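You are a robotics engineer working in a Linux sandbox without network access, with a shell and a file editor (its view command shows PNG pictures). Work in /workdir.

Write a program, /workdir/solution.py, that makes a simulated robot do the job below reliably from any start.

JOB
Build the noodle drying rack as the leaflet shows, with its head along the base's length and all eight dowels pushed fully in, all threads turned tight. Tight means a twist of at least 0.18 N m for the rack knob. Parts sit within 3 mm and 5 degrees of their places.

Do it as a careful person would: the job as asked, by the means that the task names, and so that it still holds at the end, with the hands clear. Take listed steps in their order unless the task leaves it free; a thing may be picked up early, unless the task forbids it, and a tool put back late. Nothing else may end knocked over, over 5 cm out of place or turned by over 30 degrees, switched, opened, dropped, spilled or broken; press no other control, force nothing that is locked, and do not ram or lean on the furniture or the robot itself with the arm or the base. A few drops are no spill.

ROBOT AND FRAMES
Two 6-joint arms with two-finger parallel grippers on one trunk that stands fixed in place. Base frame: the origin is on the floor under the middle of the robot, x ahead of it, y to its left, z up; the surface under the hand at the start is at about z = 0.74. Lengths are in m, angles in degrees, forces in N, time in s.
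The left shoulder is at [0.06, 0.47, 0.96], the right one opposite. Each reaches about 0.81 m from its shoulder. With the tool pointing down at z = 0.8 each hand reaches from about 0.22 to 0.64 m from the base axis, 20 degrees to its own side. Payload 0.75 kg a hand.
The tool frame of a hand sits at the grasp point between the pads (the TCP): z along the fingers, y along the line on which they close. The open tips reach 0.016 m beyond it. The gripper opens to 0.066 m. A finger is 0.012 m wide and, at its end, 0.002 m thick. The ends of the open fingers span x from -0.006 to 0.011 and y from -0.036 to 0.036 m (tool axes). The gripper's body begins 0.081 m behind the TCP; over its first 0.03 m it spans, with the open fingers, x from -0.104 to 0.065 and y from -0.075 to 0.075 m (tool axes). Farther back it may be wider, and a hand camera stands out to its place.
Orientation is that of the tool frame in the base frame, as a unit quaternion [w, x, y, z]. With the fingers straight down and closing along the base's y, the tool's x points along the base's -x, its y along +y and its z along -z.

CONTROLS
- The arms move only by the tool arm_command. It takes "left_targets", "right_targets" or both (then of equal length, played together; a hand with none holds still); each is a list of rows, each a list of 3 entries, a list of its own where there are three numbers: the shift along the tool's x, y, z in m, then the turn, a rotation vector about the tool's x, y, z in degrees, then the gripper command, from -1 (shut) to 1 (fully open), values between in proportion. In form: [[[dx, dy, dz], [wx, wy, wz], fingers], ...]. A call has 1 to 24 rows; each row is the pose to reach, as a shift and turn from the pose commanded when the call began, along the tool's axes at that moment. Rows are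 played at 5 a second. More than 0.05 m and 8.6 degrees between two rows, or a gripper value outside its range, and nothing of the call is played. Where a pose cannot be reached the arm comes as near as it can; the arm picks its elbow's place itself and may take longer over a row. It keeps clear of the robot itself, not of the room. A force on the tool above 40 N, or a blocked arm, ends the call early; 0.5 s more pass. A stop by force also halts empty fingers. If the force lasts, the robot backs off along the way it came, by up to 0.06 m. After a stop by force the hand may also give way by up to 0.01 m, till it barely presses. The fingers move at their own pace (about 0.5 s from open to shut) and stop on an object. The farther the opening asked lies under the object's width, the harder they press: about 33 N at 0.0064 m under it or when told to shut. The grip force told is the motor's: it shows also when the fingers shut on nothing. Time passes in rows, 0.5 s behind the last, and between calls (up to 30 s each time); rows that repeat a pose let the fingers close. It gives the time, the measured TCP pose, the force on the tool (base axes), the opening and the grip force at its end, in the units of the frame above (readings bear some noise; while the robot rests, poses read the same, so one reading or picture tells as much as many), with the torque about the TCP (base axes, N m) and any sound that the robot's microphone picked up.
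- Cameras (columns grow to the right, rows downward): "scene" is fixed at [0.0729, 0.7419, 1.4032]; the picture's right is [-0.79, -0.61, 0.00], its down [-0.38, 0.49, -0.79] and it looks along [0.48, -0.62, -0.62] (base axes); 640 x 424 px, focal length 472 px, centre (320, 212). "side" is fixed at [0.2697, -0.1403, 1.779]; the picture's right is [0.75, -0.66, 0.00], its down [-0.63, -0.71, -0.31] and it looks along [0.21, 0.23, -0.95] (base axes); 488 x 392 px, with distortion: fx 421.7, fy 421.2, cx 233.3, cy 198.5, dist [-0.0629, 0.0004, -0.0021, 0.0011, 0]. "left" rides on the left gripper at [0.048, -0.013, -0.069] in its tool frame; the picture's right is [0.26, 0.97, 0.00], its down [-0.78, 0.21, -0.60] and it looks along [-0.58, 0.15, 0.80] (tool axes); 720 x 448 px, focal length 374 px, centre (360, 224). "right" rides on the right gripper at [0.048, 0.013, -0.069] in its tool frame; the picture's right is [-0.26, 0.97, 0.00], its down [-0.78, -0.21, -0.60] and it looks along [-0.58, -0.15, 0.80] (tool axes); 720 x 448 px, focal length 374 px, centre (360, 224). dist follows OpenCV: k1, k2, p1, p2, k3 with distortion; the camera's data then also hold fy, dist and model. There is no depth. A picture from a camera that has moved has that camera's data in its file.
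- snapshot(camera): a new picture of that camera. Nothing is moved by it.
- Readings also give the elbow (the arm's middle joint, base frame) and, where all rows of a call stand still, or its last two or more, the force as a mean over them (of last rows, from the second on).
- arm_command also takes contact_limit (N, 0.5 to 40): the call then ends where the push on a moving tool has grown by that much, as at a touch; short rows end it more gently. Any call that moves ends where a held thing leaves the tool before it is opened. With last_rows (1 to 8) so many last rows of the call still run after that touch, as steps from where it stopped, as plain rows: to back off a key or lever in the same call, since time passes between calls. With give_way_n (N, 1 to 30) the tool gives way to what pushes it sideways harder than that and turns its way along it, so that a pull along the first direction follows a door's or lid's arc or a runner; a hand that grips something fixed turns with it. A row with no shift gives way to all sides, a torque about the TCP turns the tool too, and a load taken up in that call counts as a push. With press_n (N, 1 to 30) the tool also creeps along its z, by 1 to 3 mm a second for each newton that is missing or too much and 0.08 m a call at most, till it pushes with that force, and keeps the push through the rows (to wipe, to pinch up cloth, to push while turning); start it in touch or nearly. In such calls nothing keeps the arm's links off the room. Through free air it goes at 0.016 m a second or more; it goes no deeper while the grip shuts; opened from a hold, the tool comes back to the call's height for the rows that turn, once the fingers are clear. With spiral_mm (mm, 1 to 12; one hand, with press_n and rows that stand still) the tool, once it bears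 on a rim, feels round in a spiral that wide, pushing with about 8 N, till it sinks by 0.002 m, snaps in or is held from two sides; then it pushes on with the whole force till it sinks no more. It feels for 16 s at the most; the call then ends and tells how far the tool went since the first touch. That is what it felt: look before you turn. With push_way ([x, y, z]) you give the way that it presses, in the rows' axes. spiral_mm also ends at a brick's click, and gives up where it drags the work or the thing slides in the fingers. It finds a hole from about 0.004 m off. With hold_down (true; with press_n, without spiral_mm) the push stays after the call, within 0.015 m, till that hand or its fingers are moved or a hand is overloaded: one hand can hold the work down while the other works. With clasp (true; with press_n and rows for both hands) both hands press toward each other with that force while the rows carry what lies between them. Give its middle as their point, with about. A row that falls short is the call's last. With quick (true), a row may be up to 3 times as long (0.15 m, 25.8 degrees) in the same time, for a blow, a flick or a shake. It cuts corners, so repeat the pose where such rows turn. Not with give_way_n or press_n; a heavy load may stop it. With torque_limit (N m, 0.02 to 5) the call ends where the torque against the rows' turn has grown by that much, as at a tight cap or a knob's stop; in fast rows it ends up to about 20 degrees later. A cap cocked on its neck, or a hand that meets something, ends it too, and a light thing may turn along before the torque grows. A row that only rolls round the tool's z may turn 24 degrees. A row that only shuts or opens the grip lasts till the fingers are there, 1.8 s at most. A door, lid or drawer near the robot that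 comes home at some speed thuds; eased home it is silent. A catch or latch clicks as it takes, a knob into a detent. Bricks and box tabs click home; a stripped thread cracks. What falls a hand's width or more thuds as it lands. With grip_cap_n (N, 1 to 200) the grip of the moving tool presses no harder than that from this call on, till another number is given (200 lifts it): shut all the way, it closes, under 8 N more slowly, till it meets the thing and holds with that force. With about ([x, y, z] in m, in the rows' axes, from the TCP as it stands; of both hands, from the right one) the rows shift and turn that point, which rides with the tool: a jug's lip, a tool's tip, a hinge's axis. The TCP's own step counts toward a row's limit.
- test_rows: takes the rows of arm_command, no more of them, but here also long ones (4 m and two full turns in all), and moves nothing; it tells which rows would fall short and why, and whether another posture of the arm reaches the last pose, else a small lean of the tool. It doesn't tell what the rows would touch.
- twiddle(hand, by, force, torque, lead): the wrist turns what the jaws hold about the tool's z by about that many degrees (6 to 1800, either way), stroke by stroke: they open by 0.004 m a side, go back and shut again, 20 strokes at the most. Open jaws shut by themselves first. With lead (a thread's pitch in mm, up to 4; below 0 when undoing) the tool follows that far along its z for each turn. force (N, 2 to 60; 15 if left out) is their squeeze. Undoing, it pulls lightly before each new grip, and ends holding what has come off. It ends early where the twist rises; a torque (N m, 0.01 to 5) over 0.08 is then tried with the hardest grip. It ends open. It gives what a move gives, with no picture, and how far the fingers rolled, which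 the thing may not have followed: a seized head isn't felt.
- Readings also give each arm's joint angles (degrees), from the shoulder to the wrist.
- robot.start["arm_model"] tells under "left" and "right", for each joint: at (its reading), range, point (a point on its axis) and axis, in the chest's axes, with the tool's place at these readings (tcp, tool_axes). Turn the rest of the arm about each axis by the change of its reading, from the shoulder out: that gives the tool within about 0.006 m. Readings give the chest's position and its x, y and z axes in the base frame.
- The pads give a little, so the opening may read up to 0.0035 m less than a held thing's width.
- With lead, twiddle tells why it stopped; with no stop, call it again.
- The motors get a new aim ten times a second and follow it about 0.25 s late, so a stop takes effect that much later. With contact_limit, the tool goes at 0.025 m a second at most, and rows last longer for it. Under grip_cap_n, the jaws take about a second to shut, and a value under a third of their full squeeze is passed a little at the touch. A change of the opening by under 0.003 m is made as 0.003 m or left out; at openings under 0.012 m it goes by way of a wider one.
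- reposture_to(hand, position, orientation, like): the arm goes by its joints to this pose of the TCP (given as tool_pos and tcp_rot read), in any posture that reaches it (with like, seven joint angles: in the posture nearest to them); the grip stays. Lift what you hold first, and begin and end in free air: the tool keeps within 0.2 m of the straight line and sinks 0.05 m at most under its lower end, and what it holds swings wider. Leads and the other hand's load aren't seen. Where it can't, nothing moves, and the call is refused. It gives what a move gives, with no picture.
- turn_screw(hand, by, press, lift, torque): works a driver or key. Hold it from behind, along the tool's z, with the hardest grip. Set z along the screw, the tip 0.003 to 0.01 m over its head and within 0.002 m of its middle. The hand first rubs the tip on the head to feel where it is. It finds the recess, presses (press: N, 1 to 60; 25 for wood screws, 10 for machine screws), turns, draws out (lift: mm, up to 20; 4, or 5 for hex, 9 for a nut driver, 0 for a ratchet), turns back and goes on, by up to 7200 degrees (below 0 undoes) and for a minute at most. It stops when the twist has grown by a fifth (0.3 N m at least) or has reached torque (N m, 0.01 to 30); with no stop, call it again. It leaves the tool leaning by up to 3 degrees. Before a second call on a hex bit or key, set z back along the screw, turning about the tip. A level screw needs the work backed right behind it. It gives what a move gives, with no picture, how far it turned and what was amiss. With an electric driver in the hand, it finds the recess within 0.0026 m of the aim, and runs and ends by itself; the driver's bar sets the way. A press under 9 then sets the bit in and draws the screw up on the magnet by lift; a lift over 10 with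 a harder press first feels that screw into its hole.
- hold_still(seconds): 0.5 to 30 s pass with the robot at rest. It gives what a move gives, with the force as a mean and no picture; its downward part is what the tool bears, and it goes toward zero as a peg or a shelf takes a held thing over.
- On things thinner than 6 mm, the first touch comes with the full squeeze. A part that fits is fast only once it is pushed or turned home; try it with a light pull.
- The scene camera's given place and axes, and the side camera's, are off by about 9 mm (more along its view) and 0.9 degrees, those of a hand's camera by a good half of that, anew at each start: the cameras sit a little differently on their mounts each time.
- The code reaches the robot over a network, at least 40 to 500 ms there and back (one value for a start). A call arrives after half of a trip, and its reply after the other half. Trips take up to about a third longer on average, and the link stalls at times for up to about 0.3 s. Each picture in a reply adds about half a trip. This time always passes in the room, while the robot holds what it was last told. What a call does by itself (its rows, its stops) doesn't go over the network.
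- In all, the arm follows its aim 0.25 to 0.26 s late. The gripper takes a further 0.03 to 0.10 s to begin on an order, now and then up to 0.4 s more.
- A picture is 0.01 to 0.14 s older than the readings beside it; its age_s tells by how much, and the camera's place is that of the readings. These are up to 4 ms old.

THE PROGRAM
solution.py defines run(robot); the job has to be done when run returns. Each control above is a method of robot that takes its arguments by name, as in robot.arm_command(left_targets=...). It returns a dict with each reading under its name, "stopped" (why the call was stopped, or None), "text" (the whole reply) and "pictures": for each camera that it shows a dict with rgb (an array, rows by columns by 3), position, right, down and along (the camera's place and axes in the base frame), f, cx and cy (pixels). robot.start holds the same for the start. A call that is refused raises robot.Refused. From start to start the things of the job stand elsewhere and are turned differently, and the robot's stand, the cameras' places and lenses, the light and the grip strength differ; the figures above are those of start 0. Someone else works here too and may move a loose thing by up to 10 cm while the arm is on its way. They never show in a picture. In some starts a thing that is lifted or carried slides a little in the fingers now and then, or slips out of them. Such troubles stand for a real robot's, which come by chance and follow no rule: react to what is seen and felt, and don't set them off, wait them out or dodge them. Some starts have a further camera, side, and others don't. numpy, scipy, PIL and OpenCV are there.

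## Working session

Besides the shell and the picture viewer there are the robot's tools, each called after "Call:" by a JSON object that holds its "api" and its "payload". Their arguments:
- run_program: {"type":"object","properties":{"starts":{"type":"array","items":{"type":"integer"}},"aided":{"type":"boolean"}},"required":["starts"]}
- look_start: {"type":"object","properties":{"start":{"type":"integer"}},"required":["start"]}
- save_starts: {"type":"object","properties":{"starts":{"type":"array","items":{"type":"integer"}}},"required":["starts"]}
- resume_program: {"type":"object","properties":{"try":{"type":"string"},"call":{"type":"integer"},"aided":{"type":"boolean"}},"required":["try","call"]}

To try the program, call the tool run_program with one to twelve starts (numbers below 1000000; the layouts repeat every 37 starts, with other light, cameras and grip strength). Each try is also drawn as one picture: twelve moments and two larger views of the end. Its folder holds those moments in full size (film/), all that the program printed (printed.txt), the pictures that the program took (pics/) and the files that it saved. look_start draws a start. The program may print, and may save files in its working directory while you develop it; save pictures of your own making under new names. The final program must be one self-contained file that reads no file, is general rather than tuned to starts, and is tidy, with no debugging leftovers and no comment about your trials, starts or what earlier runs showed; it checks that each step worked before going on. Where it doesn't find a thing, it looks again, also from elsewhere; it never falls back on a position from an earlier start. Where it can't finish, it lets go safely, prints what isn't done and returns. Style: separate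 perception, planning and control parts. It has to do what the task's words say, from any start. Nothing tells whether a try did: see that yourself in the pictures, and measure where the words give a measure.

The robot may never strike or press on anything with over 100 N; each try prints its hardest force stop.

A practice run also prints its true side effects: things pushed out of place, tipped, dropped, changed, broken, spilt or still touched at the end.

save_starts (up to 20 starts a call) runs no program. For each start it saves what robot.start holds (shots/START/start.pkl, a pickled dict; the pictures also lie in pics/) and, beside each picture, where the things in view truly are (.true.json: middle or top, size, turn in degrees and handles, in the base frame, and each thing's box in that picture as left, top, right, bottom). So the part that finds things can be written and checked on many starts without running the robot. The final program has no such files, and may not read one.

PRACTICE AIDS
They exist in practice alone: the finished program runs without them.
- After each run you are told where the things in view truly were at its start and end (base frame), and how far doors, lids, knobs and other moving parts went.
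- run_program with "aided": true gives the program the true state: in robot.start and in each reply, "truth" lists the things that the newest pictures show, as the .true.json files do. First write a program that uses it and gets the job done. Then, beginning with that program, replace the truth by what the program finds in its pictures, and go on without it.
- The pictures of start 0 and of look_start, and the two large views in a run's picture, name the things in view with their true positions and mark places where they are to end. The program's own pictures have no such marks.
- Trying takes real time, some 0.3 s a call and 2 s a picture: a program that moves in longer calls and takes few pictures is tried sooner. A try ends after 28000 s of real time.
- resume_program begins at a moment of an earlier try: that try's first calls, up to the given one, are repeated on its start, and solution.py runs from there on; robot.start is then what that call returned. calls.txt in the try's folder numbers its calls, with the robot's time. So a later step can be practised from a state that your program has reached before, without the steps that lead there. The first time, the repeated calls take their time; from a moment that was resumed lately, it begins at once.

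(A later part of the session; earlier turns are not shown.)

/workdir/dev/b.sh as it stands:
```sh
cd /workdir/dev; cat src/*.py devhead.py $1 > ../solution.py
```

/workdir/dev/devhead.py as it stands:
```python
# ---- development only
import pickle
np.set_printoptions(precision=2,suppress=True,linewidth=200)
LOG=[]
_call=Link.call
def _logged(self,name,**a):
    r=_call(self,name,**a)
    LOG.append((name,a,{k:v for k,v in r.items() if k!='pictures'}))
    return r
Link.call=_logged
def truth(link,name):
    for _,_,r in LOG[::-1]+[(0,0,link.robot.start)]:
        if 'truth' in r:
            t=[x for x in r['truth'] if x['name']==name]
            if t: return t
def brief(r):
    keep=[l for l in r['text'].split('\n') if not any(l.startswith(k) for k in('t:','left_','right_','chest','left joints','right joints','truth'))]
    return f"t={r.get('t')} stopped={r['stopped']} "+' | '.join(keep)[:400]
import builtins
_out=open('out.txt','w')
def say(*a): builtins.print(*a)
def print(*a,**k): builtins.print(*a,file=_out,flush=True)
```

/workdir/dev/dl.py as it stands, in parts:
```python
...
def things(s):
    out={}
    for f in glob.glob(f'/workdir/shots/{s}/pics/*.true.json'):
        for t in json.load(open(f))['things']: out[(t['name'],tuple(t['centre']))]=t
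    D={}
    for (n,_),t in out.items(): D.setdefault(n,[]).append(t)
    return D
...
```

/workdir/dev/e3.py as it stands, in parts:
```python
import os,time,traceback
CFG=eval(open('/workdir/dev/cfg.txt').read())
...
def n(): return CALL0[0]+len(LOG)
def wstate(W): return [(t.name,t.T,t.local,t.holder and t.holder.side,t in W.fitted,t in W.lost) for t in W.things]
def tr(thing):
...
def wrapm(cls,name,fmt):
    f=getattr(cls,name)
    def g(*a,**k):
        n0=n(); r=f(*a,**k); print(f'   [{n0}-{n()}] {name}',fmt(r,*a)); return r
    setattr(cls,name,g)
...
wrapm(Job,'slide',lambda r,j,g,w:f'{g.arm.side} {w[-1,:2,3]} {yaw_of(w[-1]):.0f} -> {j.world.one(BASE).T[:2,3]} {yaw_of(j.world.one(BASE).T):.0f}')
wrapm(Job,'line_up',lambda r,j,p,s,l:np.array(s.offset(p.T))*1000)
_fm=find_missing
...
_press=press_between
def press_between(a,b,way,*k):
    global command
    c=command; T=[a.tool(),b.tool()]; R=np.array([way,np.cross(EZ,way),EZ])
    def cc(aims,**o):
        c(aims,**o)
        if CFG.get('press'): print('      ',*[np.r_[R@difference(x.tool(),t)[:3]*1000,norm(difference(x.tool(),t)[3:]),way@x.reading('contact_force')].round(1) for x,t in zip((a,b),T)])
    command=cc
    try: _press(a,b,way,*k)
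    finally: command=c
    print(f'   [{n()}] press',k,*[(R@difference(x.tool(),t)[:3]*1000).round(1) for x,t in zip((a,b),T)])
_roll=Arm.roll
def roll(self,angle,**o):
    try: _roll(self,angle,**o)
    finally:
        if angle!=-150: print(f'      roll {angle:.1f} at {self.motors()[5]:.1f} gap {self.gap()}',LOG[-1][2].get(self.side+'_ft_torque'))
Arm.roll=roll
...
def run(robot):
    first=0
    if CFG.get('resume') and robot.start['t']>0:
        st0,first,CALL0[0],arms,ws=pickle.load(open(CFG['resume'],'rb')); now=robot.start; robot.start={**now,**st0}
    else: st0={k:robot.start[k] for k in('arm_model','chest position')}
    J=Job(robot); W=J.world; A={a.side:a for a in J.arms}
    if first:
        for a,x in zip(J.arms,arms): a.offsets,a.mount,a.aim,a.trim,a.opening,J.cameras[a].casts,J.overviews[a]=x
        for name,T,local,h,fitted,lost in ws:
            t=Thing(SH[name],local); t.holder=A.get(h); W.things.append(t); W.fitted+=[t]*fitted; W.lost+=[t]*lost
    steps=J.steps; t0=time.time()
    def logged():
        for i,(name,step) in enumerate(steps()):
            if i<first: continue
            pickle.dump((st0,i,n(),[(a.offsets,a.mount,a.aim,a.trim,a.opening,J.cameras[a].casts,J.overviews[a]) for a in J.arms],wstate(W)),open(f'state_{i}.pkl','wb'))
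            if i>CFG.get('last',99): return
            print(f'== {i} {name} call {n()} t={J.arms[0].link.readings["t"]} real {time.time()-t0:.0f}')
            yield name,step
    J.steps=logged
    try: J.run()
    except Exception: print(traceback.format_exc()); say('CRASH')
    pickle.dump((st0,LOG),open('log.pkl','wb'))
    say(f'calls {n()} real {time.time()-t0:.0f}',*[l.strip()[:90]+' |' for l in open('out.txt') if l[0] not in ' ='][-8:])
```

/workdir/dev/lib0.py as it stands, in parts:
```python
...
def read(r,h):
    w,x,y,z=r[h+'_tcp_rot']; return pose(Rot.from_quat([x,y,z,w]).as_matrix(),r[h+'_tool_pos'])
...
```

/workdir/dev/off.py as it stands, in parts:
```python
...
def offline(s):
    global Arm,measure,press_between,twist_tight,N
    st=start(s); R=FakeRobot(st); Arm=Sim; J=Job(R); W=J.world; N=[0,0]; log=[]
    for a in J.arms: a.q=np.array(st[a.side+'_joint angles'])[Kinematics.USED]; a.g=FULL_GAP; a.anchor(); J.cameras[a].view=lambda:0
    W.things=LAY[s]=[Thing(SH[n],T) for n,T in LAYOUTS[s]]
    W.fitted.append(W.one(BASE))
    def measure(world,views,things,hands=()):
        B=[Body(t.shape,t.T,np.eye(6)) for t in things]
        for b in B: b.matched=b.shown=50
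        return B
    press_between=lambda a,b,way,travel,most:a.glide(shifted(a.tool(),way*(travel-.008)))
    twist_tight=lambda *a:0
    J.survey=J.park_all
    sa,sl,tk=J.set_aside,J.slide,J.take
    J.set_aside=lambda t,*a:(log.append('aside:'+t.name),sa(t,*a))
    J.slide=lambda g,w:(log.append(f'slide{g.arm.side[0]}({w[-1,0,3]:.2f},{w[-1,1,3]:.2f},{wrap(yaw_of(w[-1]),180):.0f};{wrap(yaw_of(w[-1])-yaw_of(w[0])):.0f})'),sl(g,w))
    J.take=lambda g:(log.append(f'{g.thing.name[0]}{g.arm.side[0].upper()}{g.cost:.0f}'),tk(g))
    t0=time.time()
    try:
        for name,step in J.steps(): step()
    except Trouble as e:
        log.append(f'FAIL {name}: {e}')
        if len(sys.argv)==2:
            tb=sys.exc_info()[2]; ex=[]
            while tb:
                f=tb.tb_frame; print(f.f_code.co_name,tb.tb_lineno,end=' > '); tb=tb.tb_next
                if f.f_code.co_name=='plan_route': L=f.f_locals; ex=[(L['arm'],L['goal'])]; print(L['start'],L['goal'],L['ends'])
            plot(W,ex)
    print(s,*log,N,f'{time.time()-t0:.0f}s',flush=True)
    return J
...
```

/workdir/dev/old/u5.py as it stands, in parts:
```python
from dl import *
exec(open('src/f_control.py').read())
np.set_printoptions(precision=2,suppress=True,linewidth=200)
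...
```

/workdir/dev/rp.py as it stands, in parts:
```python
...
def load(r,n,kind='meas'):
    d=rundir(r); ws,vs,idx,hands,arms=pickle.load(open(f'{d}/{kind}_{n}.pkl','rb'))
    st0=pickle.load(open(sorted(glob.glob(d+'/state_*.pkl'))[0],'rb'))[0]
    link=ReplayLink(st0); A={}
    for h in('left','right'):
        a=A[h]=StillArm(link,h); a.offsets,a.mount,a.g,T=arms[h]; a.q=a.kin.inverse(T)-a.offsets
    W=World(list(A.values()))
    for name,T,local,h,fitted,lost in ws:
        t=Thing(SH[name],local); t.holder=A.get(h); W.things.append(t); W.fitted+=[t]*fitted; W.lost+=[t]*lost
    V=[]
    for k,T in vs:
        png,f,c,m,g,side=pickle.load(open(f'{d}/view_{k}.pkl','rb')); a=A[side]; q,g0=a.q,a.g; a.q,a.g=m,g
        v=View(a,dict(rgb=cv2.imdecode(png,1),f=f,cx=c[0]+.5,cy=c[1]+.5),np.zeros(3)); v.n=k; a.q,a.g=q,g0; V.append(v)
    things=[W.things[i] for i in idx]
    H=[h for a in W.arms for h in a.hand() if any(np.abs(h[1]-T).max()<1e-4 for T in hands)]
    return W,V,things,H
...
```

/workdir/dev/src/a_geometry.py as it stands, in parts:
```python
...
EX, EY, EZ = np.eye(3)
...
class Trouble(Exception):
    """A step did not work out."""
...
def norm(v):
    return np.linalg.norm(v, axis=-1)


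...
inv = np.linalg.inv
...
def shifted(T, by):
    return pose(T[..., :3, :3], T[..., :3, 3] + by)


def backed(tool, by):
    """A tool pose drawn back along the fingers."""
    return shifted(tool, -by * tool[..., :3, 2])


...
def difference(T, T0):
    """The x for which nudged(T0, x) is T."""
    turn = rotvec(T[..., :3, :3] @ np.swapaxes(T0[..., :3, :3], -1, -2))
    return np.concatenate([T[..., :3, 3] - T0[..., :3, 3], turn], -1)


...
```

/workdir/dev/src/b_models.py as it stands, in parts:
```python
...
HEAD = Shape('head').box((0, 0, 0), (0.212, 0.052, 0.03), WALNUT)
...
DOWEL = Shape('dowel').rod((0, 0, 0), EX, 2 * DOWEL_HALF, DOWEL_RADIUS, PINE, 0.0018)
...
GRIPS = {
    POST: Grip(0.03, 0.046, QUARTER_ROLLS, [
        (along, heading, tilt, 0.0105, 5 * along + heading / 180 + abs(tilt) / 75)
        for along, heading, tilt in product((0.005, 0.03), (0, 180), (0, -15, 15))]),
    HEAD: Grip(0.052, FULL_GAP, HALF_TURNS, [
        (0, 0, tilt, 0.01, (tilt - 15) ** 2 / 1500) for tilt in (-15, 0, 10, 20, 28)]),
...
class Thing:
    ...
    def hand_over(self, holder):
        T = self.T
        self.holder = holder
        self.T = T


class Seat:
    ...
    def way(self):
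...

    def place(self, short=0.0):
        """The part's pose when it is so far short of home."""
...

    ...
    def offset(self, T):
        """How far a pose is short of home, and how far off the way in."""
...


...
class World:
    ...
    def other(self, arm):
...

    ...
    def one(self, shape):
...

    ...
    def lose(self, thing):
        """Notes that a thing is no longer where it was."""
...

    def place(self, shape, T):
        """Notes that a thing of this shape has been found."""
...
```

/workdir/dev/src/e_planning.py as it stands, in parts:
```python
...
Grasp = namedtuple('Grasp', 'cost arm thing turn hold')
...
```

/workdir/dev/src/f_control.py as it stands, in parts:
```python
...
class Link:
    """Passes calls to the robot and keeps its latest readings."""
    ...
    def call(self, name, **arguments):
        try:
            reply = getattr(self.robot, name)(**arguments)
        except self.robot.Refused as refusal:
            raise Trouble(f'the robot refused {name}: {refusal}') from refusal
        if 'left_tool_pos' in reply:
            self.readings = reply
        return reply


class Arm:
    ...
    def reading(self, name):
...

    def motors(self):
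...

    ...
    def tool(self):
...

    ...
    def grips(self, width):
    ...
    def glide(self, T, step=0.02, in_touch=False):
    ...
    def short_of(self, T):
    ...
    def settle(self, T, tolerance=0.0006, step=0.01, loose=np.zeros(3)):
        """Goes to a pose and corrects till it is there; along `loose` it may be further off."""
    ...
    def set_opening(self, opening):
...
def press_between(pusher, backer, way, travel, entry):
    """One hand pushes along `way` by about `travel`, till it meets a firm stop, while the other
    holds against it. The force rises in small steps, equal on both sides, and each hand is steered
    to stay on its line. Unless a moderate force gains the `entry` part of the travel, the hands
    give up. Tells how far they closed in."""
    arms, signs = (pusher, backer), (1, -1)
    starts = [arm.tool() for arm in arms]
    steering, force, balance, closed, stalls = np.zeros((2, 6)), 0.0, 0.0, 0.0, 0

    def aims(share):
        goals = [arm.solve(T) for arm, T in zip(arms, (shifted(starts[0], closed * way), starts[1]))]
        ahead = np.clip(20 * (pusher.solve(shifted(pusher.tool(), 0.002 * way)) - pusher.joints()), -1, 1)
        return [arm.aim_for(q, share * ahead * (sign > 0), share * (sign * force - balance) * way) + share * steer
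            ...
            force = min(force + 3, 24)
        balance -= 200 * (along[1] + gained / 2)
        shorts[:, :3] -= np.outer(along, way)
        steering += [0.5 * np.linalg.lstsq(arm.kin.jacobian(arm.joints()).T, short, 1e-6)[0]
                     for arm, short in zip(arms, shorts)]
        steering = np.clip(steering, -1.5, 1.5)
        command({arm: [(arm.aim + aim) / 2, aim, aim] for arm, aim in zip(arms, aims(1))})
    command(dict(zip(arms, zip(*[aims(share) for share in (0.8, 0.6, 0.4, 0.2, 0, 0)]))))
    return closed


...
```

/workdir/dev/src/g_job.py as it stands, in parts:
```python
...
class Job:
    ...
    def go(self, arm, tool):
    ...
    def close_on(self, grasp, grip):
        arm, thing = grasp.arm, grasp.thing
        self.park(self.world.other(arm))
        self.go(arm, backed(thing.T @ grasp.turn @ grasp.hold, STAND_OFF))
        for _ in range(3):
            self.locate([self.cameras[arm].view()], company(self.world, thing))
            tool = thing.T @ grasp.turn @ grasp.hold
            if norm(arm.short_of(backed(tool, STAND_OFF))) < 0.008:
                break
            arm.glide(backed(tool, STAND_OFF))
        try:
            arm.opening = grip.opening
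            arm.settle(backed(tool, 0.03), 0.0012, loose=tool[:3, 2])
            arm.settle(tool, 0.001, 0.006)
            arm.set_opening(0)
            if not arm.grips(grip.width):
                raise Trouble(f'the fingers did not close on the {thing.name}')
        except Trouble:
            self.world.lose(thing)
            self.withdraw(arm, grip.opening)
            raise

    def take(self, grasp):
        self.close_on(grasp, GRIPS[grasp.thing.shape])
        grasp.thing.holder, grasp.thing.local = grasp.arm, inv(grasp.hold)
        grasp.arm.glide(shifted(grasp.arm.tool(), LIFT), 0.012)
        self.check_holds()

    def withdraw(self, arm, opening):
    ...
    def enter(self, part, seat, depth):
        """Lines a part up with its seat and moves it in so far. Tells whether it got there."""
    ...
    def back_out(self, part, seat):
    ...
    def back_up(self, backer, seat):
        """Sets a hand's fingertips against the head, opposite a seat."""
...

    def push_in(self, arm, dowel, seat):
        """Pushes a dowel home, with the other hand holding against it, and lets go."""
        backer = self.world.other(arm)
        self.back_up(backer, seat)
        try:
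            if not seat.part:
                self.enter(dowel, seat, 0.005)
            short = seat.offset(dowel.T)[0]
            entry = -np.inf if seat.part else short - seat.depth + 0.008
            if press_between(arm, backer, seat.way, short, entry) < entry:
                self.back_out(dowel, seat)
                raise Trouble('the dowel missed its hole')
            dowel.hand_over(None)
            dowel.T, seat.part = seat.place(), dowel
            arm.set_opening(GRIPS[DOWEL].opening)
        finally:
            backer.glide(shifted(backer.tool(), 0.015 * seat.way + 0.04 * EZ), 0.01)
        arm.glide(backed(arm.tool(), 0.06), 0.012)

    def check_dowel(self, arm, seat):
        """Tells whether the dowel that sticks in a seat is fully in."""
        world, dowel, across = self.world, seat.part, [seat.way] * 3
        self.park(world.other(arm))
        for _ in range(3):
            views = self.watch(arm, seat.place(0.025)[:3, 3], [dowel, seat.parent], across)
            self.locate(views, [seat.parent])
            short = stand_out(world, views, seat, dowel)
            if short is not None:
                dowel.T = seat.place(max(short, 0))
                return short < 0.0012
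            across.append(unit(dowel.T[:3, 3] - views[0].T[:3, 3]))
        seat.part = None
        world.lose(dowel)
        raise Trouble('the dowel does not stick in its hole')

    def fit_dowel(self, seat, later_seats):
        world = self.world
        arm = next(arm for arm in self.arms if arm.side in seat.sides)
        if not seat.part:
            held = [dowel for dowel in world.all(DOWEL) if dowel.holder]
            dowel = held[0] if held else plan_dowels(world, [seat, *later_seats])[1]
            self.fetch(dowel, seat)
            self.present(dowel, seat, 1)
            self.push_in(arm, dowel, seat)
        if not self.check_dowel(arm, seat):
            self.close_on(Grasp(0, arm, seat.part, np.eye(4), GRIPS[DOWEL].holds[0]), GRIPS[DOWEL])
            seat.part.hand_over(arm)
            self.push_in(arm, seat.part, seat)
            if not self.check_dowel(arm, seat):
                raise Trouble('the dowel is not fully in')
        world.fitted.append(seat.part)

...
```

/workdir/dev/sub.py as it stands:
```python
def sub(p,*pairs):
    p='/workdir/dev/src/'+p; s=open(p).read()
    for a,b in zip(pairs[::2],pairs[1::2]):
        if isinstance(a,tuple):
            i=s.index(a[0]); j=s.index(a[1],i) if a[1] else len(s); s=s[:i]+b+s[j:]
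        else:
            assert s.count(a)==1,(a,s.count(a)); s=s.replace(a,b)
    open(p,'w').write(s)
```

```bash
cd /workdir/dev; cat > ed.py <<'EOF'
from sub import sub
sub('g_job.py',
('        try:\n            arm.opening = grip.opening','    def take('),
'''        try:
            self.pinch(arm, tool, grip)
        except Trouble:
            self.world.lose(thing)
            raise

    def pinch(self, arm, tool, grip):
        """Moves the opened fingers in, to a tool pose, and shuts them on what is there."""
        try:
            arm.opening = grip.opening
            arm.settle(backed(tool, 0.03), 0.0012, loose=tool[:3, 2])
            arm.settle(tool, 0.001, 0.006)
            arm.set_opening(0)
            if not arm.grips(grip.width):
                raise Trouble('the fingers did not close on the part')
        except Trouble:
            self.withdraw(arm, grip.opening)
            raise

''',
('    def push_in(','    def check_dowel'),
'''    def push_in(self, arm, dowel, seat):
        """Pushes a dowel home, with the other hand holding against it. If the dowel sticks in its
        hole, the hand lets go; if not, it draws the dowel back."""
        backer, grip, stuck_at = self.world.other(arm), GRIPS[DOWEL], seat.depth - 0.008
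        self.back_up(backer, seat)
        backing = backer.tool()

        def short():
            return seat.offset(dowel.T)[0] - backer.short_of(backing) @ seat.way

        try:
            if seat.part:
                self.go(arm, backed(dowel.T @ grip.holds[0], 0.05))
                self.pinch(arm, dowel.T @ grip.holds[0], grip)
                dowel.hand_over(arm)
            with suppress(Stopped):
                if not seat.part:
                    self.enter(dowel, seat, 0.005)
                press_between(arm, backer, seat.way, short(), short() - stuck_at)
            if not seat.part and short() > stuck_at:
                self.back_out(dowel, seat)
                raise Trouble('the dowel missed its hole')
            dowel.hand_over(None)
            dowel.T, seat.part = seat.place(), dowel
            arm.set_opening(grip.opening)
        finally:
            backer.glide(shifted(backer.tool(), 0.015 * seat.way + 0.04 * EZ), 0.01)
        arm.glide(backed(arm.tool(), 0.06), 0.012)

''',
'''            self.close_on(Grasp(0, arm, seat.part, np.eye(4), GRIPS[DOWEL].holds[0]), GRIPS[DOWEL])
            seat.part.hand_over(arm)
''','')
sub('f_control.py',"    give up. Tells how far they closed in.","    give up.","    return closed\n","")
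p='e3.py'; s=open(p).read()
s=s.replace("wrapm(Job,'line_up',lambda r,j,p,s,l:np.array(s.offset(p.T))*1000)","wrapm(Job,'present',lambda r,j,p,s,l:np.array(s.offset(p.T))*1000)\nwrapm(Job,'check_dowel',lambda r,j,a,s:f'{r} {s.offset(s.part.T)[0]*1000:.1f}')")
s=s.replace("    try: _press(a,b,way,*k)\n","    try: _press(a,b,way,*k)\n")
s=s.replace("        if CFG.get('press'): print('      ',*[np.r_[R@difference(x.tool(),t)[:3]*1000,norm(difference(x.tool(),t)[3:]),way@x.reading('contact_force')].round(1) for x,t in zip((a,b),T)])",
"        D=[R@difference(x.tool(),t)[:3]*1000 for x,t in zip((a,b),T)]; L=sys._getframe(1).f_locals; seq.append(f\"{L['force']:.0f}:{D[0][0]-D[1][0]:.1f}\"); worst[:]=np.maximum(worst,[norm(D[0][1:]),norm(D[1][1:]),abs(D[1][0])])")
s=s.replace("    c=command; T=","    seq=[]; worst=np.zeros(3); c=command; T=")
s=s.replace("print(f'   [{n()}] press',k,*[(R@difference(x.tool(),t)[:3]*1000).round(1) for x,t in zip((a,b),T)])","print(f'   [{n()}] press {k[0]*1000:.1f} |',*seq,'| drift',worst.round(1))")
s=s.replace("import os,time,traceback","import os,sys,time,traceback")
s=s.replace("    steps=J.steps;","""    if first>7:
        global plan_dowels
        _pd=plan_dowels; h=W.one(HEAD); side='left' if (inv(h.T)@[t for t in W.fitted if t.shape is DOWEL][0].T)[1,3]>0 else 'right'
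        plan_dowels=lambda w,seats:(side not in seats[0].sides,None) if len(seats)==8 else _pd(w,seats)
    steps=J.steps;""")
s=s.replace("W.things.append(t); W.fitted+=[t]*fitted;","W.things.append(t); W.fitted+=[t]*(fitted>0); t.k=fitted;").replace("W.lost+=[t]*lost\n","W.lost+=[t]*lost\n        W.fitted.sort(key=lambda t:t.k)\n")
s=s.replace("t.holder and t.holder.side,t in W.fitted,","t.holder and t.holder.side,t in W.fitted and 1+W.fitted.index(t),")
s=s.replace("        if angle!=-150: print(","        if angle!=-150 and abs(self.motors()[5]-140)>1: print(")
open(p,'w').write(s)
p='rp.py'; s=open(p).read(); s=s.replace("[t]*fitted","[t]*(fitted>0)"); open(p,'w').write(s)
p='devhead.py'; s=open(p).read()
s=s.replace("    return r\nLink.call","""    odd=[l for l in r.get('text','').split('\\n') if any(w in l.lower() for w in('sound','thud','crack','click','heard','slid','left the'))]
    if odd: print('   TEXT',len(LOG),odd)
    return r
Link.call""")
open(p,'w').write(s)
p='off.py'; s=open(p).read()
s=s.replace("global Arm,measure,","global Arm,measure,stand_out,").replace("lambda a,b,way,travel,most:a.glide(shifted(a.tool(),way*(travel-.008)))","lambda a,b,way,travel,most:a.glide(shifted(a.tool(),way*travel)); stand_out=lambda *a:0")
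open(p,'w').write(s)
EOF
python3 ed.py; python3 -c "
import pickle
L=pickle.load(open('/workdir/runs/028_start0/log.pkl','rb'))[1]
print(L[5][2]['text'][:1500]); print(L[5][2].keys())"; export OMP_NUM_THREADS=1 OPENBLAS_NUM_THREADS=1; (python3 off.py $(seq 0 18) > o1.txt &  python3 off.py $(seq 19 36) > o2.txt; wait); cat o1.txt o2.txt
```

```text
t: 796.5
left_tool_pos: [0.5011, 0.3406, 0.776]
left_tcp_rot: [0.184, 0.65, 0.717, -0.174]
left_contact_force: [9.1, -0.8, -3.6]
left_ft_torque: [-0.08, 0.24, -0.18]
left_finger_gap: 0.0276
left_grip_force: 0.2
left_joint angles: [4.2, 36.5, 0.0, 99.4, 41.0, 47.4, -109.5]
left_elbow: [0.2858, 0.4531, 1.1661]
right_tool_pos: [0.3219, -0.5041, 1.1129]
right_tcp_rot: [0.108, 0.109, 0.988, 0.02]
right_contact_force: [2.2, -0.6, -0.2]
right_ft_torque: [0.03, 0.01, 0.0]
right_finger_gap: 0.066
right_grip_force: 0.0
right_joint angles: [-9.6, -25.2, 0.0, 105.3, 3.0, 87.7, 3.2]
right_elbow: [-0.013, -0.4579, 1.257]
left joints allow a turn about the tool's z of: [60.0, -280.0]
chest position: [0.0001, 0.0001, 0.9599]
chest axes: [[1.0, 0.0, 0.0], [0.0, 1.0, 0.0], [0.0, 0.0, 1.0]]
dict_keys(['stopped', 'text', 't', 'left_tool_pos', 'left_tcp_rot', 'left_contact_force', 'left_ft_torque', 'left_finger_gap', 'left_grip_force', 'left_joint angles', 'left_elbow', 'right_tool_pos', 'right_tcp_rot', 'right_contact_force', 'right_ft_torque', 'right_finger_gap', 'right_grip_force', 'right_joint angles', 'right_elbow', "left joints allow a turn about the tool's z of", 'chest position', 'chest axes', 'truth'])
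0 pL1 aside:head hR1 aside:knob kL1 slidel(0.38,-0.07,-32;41) slider(0.37,-0.08,0;32) hR1 kL1 dL1 dL1 dL1 dL0 dR0 dR1 dR2 dR5 [253, 2901] 8s
1 pL1 aside:head hR1 aside:knob kR0 slidel(0.39,-0.10,18;-37) hR1 kR0 dL1 dL1 dL1 dL0 dR1 dR0 dR1 dR1 [239, 2692] 6s
2 pL1 slidel(0.37,-0.07,0;-5) hR1 kL1 dL0 dL1 dL1 dL2 dR0 dR0 dR1 dR0 [216, 2444] 5s
3 pL1 aside:head hR1 aside:knob kL0 slidel(0.39,-0.08,18;-20) hR1 kR1 dL1 dL1 dL1 dL0 dR0 dR1 dR0 dR0 [239, 2669] 5s
4 pL1 aside:knob kL0 slider(0.37,-0.06,0;57) hR1 kL1 dL0 dL1 dL1 dL0 dR1 dR1 dR0 dR0 [227, 2595] 5s
5 pL2 aside:head hR1 slider(0.40,-0.14,27;-45) hR1 kR0 dL1 dL1 dL0 dL1 dR0 dR1 dR1 dR1 [226, 2471] 6s
6 pL1 slider(0.38,-0.06,-9;23) hR1 kL1 dL1 dL0 dL0 dL1 dR0 dR1 dR1 dR0 [215, 2445] 4s
7 pL2 aside:head hR1 slider(0.40,-0.10,18;-67) hR1 kL2 dL0 dL0 dL1 dL0 dR0 dR1 dR0 dR0 [226, 2556] 9s
8 pL1 slider(0.37,-0.07,0;40) hR1 kR0 dL1 dL1 dL2 dL3 dR0 dR0 dR1 dR0 [215, 2500] 5s
9 pL1 slider(0.37,-0.04,0;12) hR1 kL1 dL1 dL1 dL0 dL0 dR0 dR1 dR1 dR0 [215, 2457] 5s
10 pL1 slider(0.37,-0.08,0;74) hR1 kR0 dL1 dL1 dL1 dL0 dR0 dR1 dR1 dR0 [215, 2549] 8s
11 pL2 aside:head hR1 aside:knob kR0 slider(0.40,-0.14,27;-69) hR1 kR0 dL1 dL1 dL1 dL0 dR0 dR1 dR1 dR0 [237, 2597] 7s
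12 pL1 aside:knob kL0 slidel(0.37,0.10,0;-89) aside:head hR2 hL2 kL0 dL1 dL1 dL0 dL0 dR0 dR0 dR1 dR0 [238, 2669] 7s
13 pL1 slider(0.40,-0.11,18;-75) hR1 kL4 dL1 dL1 dL1 dL0 dR0 dR1 dR1 dR0 [215, 2452] 7s
14 pL1 slidel(0.38,-0.07,9;-12) hR1 kL1 dL1 dL0 dL1 dL0 dR0 dR1 dR1 dR2 [216, 2427] 5s
15 pL1 aside:head hR1 slider(0.37,-0.08,0;50) hR1 kL1 dL1 dL0 dL1 dL1 dR0 dR1 dR1 dR0 [226, 2539] 6s
16 pL1 slider(0.39,-0.08,18;-34) hR1 kL1 dL1 dL1 dL0 dL1 dR0 dR1 dR0 dR1 [215, 2484] 5s
17 pL1 aside:knob kR1 slider(0.38,-0.08,0;84) hR1 kR0 dL1 dL1 dL1 dL0 dR0 dR1 dR0 dR0 [226, 2643] 7s
18 pL1 aside:head hR1 slider(0.40,-0.14,27;-38) hR1 kR0 dL0 dL1 dL0 dL1 dR1 dR1 dR0 dR0 [226, 2507] 6s
19 pL1 aside:head hR1 aside:knob kR1 slider(0.37,-0.08,0;28) hR1 kR0 dL0 dL1 dL1 dL1 dR1 dR1 dR1 dR0 [237, 2714] 8s
20 pL5 aside:head hR1 slider(0.41,-0.11,18;19) hR1 kR0 dL1 dL0 dL1 dL0 dR0 dR1 dR1 dR0 [226, 2591] 6s
21 pL1 aside:head hR1 aside:knob kR0 slider(0.40,-0.14,27;-61) hR1 kR0 dL1 dL0 dL1 dL0 dR0 dR1 dR1 dR2 [237, 2563] 6s
22 pL1 slider(0.40,-0.11,18;-21) hR1 kL2 dL1 dL1 dL2 dL3 dR1 dR0 dR1 dR0 [215, 2474] 5s
23 pL1 aside:knob kL0 slidel(0.37,0.07,0;-76) aside:head hR3 hL2 kL0 dL1 dL0 dL1 dL0 dR0 dR1 dR1 dR0 [238, 2665] 7s
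24 pL1 slider(0.38,-0.06,9;-75) aside:head FAIL the head onto the post: there is no free spot for the head [32, 443] 6s
25 pL1 slider(0.40,-0.13,18;-4) hR1 kR1 dL2 aside:dowel FAIL dowel 2 into the left side: there is no free spot for the dowel [87, 1021] 4s
26 pL1 slidel(0.39,0.11,-18;5) aside:head hR5 hL4 kL0 dL1 dL0 dL1 dL0 dR0 dR0 dR1 dR0 [227, 2542] 7s
27 pL5 aside:head hR1 aside:knob kR0 slider(0.40,-0.14,27;-59) hR1 kR0 dL1 dL1 dL0 dL0 dR0 dR1 dR1 dR0 [237, 2627] 8s
28 pL1 aside:knob kR0 slider(0.38,-0.08,-37;47) slider(0.37,-0.08,0;37) hR1 kR0 dL1 dL1 dL0 dL0 dR0 dR0 dR1 dR0 [240, 2792] 9s
29 pL1 aside:knob kR0 slider(0.37,-0.08,0;8) hR1 kR0 dL1 dL0 dL0 dL0 dR0 dR1 dR1 dR0 [226, 2669] 10s
30 pR6 aside:knob kR0 slider(0.39,-0.08,47;-42) slidel(0.39,-0.10,18;-29) hR1 kR0 dL1 dL0 dL1 dL0 dR0 dR1 dR0 dR0 [243, 2778] 7s
31 pL1 aside:head hR1 slidel(0.38,-0.08,0;-9) hR1 kL2 dL1 dL1 dL0 dL0 dR0 dR0 dR1 dR0 [228, 2637] 7s
32 pL1 aside:head hR1 slidel(0.37,-0.07,0;3) hR1 kL1 dL1 dL1 dL1 dL0 dR0 dR0 dR0 dR0 [228, 2606] 6s
33 pL1 slidel(0.37,0.07,0;-87) aside:head hR3 hL2 kR1 dL1 dL1 dL1 dL0 dR0 dR1 dR1 dR0 [227, 2513] 7s
34 pL1 slidel(0.40,0.10,-27;28) hL1 kL1 dL0 dL1 dL0 dL0 dR0 dR0 dR1 dR0 [214, 2407] 6s
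35 pL1 aside:head hR1 aside:knob kR0 slidel(0.37,-0.07,0;-2) hR1 kR0 dL0 dL0 dL1 dL0 dR0 dR1 dR1 dR0 [239, 2716] 7s
36 pL1 aside:knob kL0 slider(0.37,-0.08,-0;69) hR1 kL1 dL1 dL1 dL1 dL0 dR0 dR1 dR1 dR0 [227, 2591] 7s
```

```bash
cd /workdir/dev; echo "dict()" > cfg.txt; sh b.sh e3.py
```

```text
(no output)
```

Call:
{"api": "run_program", "payload": {"starts": [1,2,3,4], "aided": true}}

```text
start 1: the program ran to its end; ended at 323 s after 124 calls; force stops 0; side effects: rack post is still touched; picture: runs/029_start1/film.png
truly, at the start (base frame, m): rack base middle [0.552, 0.032, 0.757], turned 145.0 degrees; rack post middle [0.336, 0.145, 0.755], turned 95.0 degrees; rack head middle [0.381, -0.25, 0.755], turned 15.0 degrees; dowel middle [0.473, 0.305, 0.764], turned -86.0 degrees; dowel middle [0.511, 0.308, 0.764], turned -86.0 degrees; dowel middle [0.549, 0.31, 0.764], turned -86.0 degrees; dowel middle [0.587, 0.313, 0.764], turned -86.0 degrees; dowel middle [0.553, -0.255, 0.764], turned -103.0 degrees; dowel middle [0.592, -0.264, 0.764], turned -103.0 degrees; dowel middle [0.629, -0.272, 0.764], turned -103.0 degrees; dowel middle [0.666, -0.281, 0.764], turned -103.0 degrees; rack knob middle [0.335, -0.098, 0.753], turned 28.0 degrees; dowel rest middle [0.529, 0.309, 0.751], turned -86.0 degrees; dowel rest middle [0.61, -0.268, 0.751], turned -103.0 degrees
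truly, at the end (base frame, m): rack base middle [0.552, 0.032, 0.757], turned 145.0 degrees; rack post middle [0.552, 0.032, 0.91], turned -37.0 degrees; rack head middle [0.381, -0.25, 0.755], turned 15.0 degrees; dowel middle [0.473, 0.305, 0.764], turned -86.0 degrees; dowel middle [0.511, 0.308, 0.764], turned -86.0 degrees; dowel middle [0.549, 0.31, 0.764], turned -86.0 degrees; dowel middle [0.587, 0.313, 0.764], turned -86.0 degrees; dowel middle [0.553, -0.255, 0.764], turned -103.0 degrees; dowel middle [0.592, -0.264, 0.764], turned -103.0 degrees; dowel middle [0.629, -0.272, 0.764], turned -103.0 degrees; dowel middle [0.666, -0.281, 0.764], turned -103.0 degrees; dowel rest middle [0.529, 0.309, 0.751], turned -86.0 degrees; leaflet middle [0.857, -0.054, 0.873], turned -79.0 degrees; dowel rest middle [0.61, -0.268, 0.751], turned -103.0 degrees
calls 124 real 239 the post into the base: the post did not go in | the post into the base: the post did not go in | the post into the base: the post did not go in | the post into the base: the post did not go in | the post into the base: the post did not go in | Not done: the post into the base and all that follows it. |

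start 2: the program ran to its end; ended at 290 s after 134 calls; force stops 0; side effects: rack post is still touched; picture: runs/029_start2/film.png
truly, at the start (base frame, m): rack base middle [0.461, -0.064, 0.757], turned 95.0 degrees; rack post middle [0.321, 0.312, 0.755], turned 72.0 degrees; rack head middle [0.332, -0.299, 0.755], turned 14.0 degrees; dowel middle [0.522, 0.271, 0.764], turned -97.0 degrees; dowel middle [0.56, 0.266, 0.764], turned -97.0 degrees; dowel middle [0.598, 0.262, 0.764], turned -97.0 degrees; dowel middle [0.636, 0.257, 0.764], turned -97.0 degrees; dowel middle [0.432, -0.281, 0.764], turned -100.0 degrees; dowel middle [0.471, -0.288, 0.764], turned -100.0 degrees; dowel middle [0.508, -0.294, 0.764], turned -100.0 degrees; dowel middle [0.546, -0.3, 0.764], turned -100.0 degrees; rack knob middle [0.356, 0.11, 0.753], turned 171.0 degrees; dowel rest middle [0.489, -0.291, 0.751], turned -100.0 degrees; dowel rest middle [0.578, 0.264, 0.751], turned -97.0 degrees; leaflet middle [0.706, -0.067, 0.873], turned -84.0 degrees
truly, at the end (base frame, m): rack base middle [0.461, -0.064, 0.757], turned 95.0 degrees; rack post middle [0.458, -0.066, 0.912], turned -83.0 degrees; rack head middle [0.332, -0.299, 0.755], turned 14.0 degrees; dowel middle [0.522, 0.271, 0.764], turned -97.0 degrees; dowel middle [0.56, 0.266, 0.764], turned -97.0 degrees; dowel middle [0.598, 0.262, 0.764], turned -97.0 degrees; dowel middle [0.636, 0.257, 0.764], turned -97.0 degrees; dowel middle [0.432, -0.281, 0.764], turned -100.0 degrees; dowel middle [0.471, -0.288, 0.764], turned -100.0 degrees; dowel middle [0.508, -0.294, 0.764], turned -100.0 degrees; dowel middle [0.546, -0.3, 0.764], turned -100.0 degrees; rack knob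 middle [0.356, 0.11, 0.753], turned 171.0 degrees; leaflet middle [0.706, -0.067, 0.873], turned -84.0 degrees; dowel rest middle [0.489, -0.291, 0.751], turned -100.0 degrees; dowel rest middle [0.578, 0.264, 0.751], turned -97.0 degrees
calls 134 real 224 the post into the base: the post did not go in | the post into the base: the post did not go in | the post into the base: the post did not go in | the post into the base: the post did not go in | the post into the base: the post did not go in | Not done: the post into the base and all that follows it. |

start 3: the program ran to its end; ended at 1306 s after 609 calls; force stops 0; side effects: none; picture: runs/029_start3/film.png
truly, at the start (base frame, m): rack base middle [0.496, 0.042, 0.757], turned -52.0 degrees; rack post middle [0.438, 0.381, 0.755], turned 97.0 degrees; rack head middle [0.351, -0.231, 0.755], turned -172.0 degrees; dowel middle [0.511, 0.36, 0.764], turned -84.0 degrees; dowel middle [0.549, 0.364, 0.764], turned -84.0 degrees; dowel middle [0.586, 0.369, 0.764], turned -84.0 degrees; dowel middle [0.624, 0.373, 0.764], turned -84.0 degrees; dowel middle [0.497, -0.244, 0.764], turned -118.0 degrees; dowel middle [0.532, -0.263, 0.764], turned -118.0 degrees; dowel middle [0.565, -0.281, 0.764], turned -118.0 degrees; dowel middle [0.599, -0.299, 0.764], turned -118.0 degrees; rack knob middle [0.275, -0.024, 0.753], turned -73.0 degrees; dowel rest middle [0.567, 0.367, 0.751], turned -84.0 degrees
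truly, at the end (base frame, m): rack base middle [0.383, -0.083, 0.757], turned -70.0 degrees; rack post middle [0.383, -0.083, 0.865], turned -69.0 degrees; rack head middle [0.383, -0.082, 0.955], turned -70.0 degrees; dowel middle [0.436, 0.026, 0.953], turned -70.0 degrees; dowel middle [0.32, -0.017, 0.953], turned -70.0 degrees; dowel middle [0.388, 0.008, 0.953], turned -70.0 degrees; dowel middle [0.272, -0.035, 0.953], turned -71.0 degrees; dowel middle [0.33, -0.191, 0.953], turned -69.0 degrees; dowel middle [0.493, -0.13, 0.953], turned -71.0 degrees; dowel middle [0.378, -0.173, 0.953], turned -69.0 degrees; dowel middle [0.445, -0.148, 0.953], turned -70.0 degrees; rack knob middle [0.383, -0.083, 0.983], turned 88.0 degrees
calls 609 real 1027 dowel 4 into the right side: the head is not where it was | dowel 4 into the right side: the head is not where it was | The rack is built. |

start 4: the program ran to its end; ended at 624 s after 231 calls; force stops 0; side effects: none; picture: runs/029_start4/film.png
truly, at the start (base frame, m): rack base middle [0.52, 0.002, 0.757], turned 33.0 degrees; rack post middle [0.343, 0.262, 0.755], turned 81.0 degrees; rack head middle [0.332, -0.27, 0.755], turned 4.0 degrees; dowel middle [0.452, 0.374, 0.764], turned -120.0 degrees; dowel middle [0.485, 0.355, 0.764], turned -120.0 degrees; dowel middle [0.517, 0.336, 0.764], turned -120.0 degrees; dowel middle [0.55, 0.316, 0.764], turned -120.0 degrees; dowel middle [0.432, -0.285, 0.764], turned -84.0 degrees; dowel middle [0.471, -0.281, 0.764], turned -84.0 degrees; dowel middle [0.509, -0.276, 0.764], turned -84.0 degrees; dowel middle [0.547, -0.272, 0.764], turned -84.0 degrees; rack knob middle [0.315, 0.002, 0.753], turned 169.0 degrees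; dowel rest middle [0.5, 0.346, 0.751], turned -120.0 degrees; dowel rest middle [0.489, -0.279, 0.751], turned -84.0 degrees; leaflet middle [0.79, 0.112, 0.873], turned -91.0 degrees
truly, at the end (base frame, m): rack base middle [0.382, -0.036, 0.757], turned 81.0 degrees; rack post middle [0.382, -0.036, 0.865], turned -10.0 degrees; rack head middle [0.382, -0.036, 0.955], turned -100.0 degrees; dowel middle [0.452, 0.374, 0.764], turned -120.0 degrees; dowel middle [0.485, 0.355, 0.764], turned -120.0 degrees; dowel middle [0.517, 0.336, 0.764], turned -120.0 degrees; dowel middle [0.55, 0.316, 0.764], turned -120.0 degrees; dowel middle [0.432, -0.285, 0.764], turned -84.0 degrees; dowel middle [0.471, -0.281, 0.764], turned -84.0 degrees; dowel middle [0.509, -0.276, 0.764], turned -84.0 degrees; dowel middle [0.547, -0.272, 0.764], turned -84.0 degrees; rack knob middle [0.382, -0.036, 0.983], turned 36.0 degrees; dowel rest middle [0.5, 0.346, 0.751], turned -120.0 degrees
calls 231 real 453 the knob onto the stud: the knob did not go in | the knob tight: the right arm cannot reach a pose that it needs | the knob tight: the left arm cannot reach a pose that it needs | the knob tight: the left arm cannot reach a pose that it needs | the knob tight: the left arm cannot reach a pose that it needs | the knob tight: the left arm cannot reach a pose that it needs | Not done: the knob tight and all that follows it. |
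```

```bash
cd /workdir; ls; ls runs | tail -20; ls dev; wc -l dev/src/*
```

```text
dev
pics
runs
shots
solution.py
start0
v
021_start3
021_start4
022_start0
022_start1
022_start2
022_start24
022_start3
022_start30
022_start5
022_start8
023_start2
024_start2
025_start0
026_start0
027_start0
028_start0
029_start1
029_start2
029_start3
029_start4
b.sh
cfg.txt
devhead.py
dl.py
dv.py
e1.py
e2.py
e3.py
ed.py
layouts.pkl
lib0.py
mk.py
models0.py
mont.py
o1.txt
o2.txt
off.py
old
rp.py
src
sub.py
t1.py
t10.py
t11.py
t12.py
t13.py
t14.py
t15.py
t16.py
t17.py
t2.py
t3.py
t4.py
t5.py
t6.py
t7.py
t8.py
t9.py
vis0.py
x0.pkl
   145 dev/src/a_geometry.py
   326 dev/src/b_models.py
   266 dev/src/c_vision.py
   201 dev/src/d_survey.py
   513 dev/src/e_planning.py
   243 dev/src/f_control.py
   423 dev/src/g_job.py
  2117 total
```

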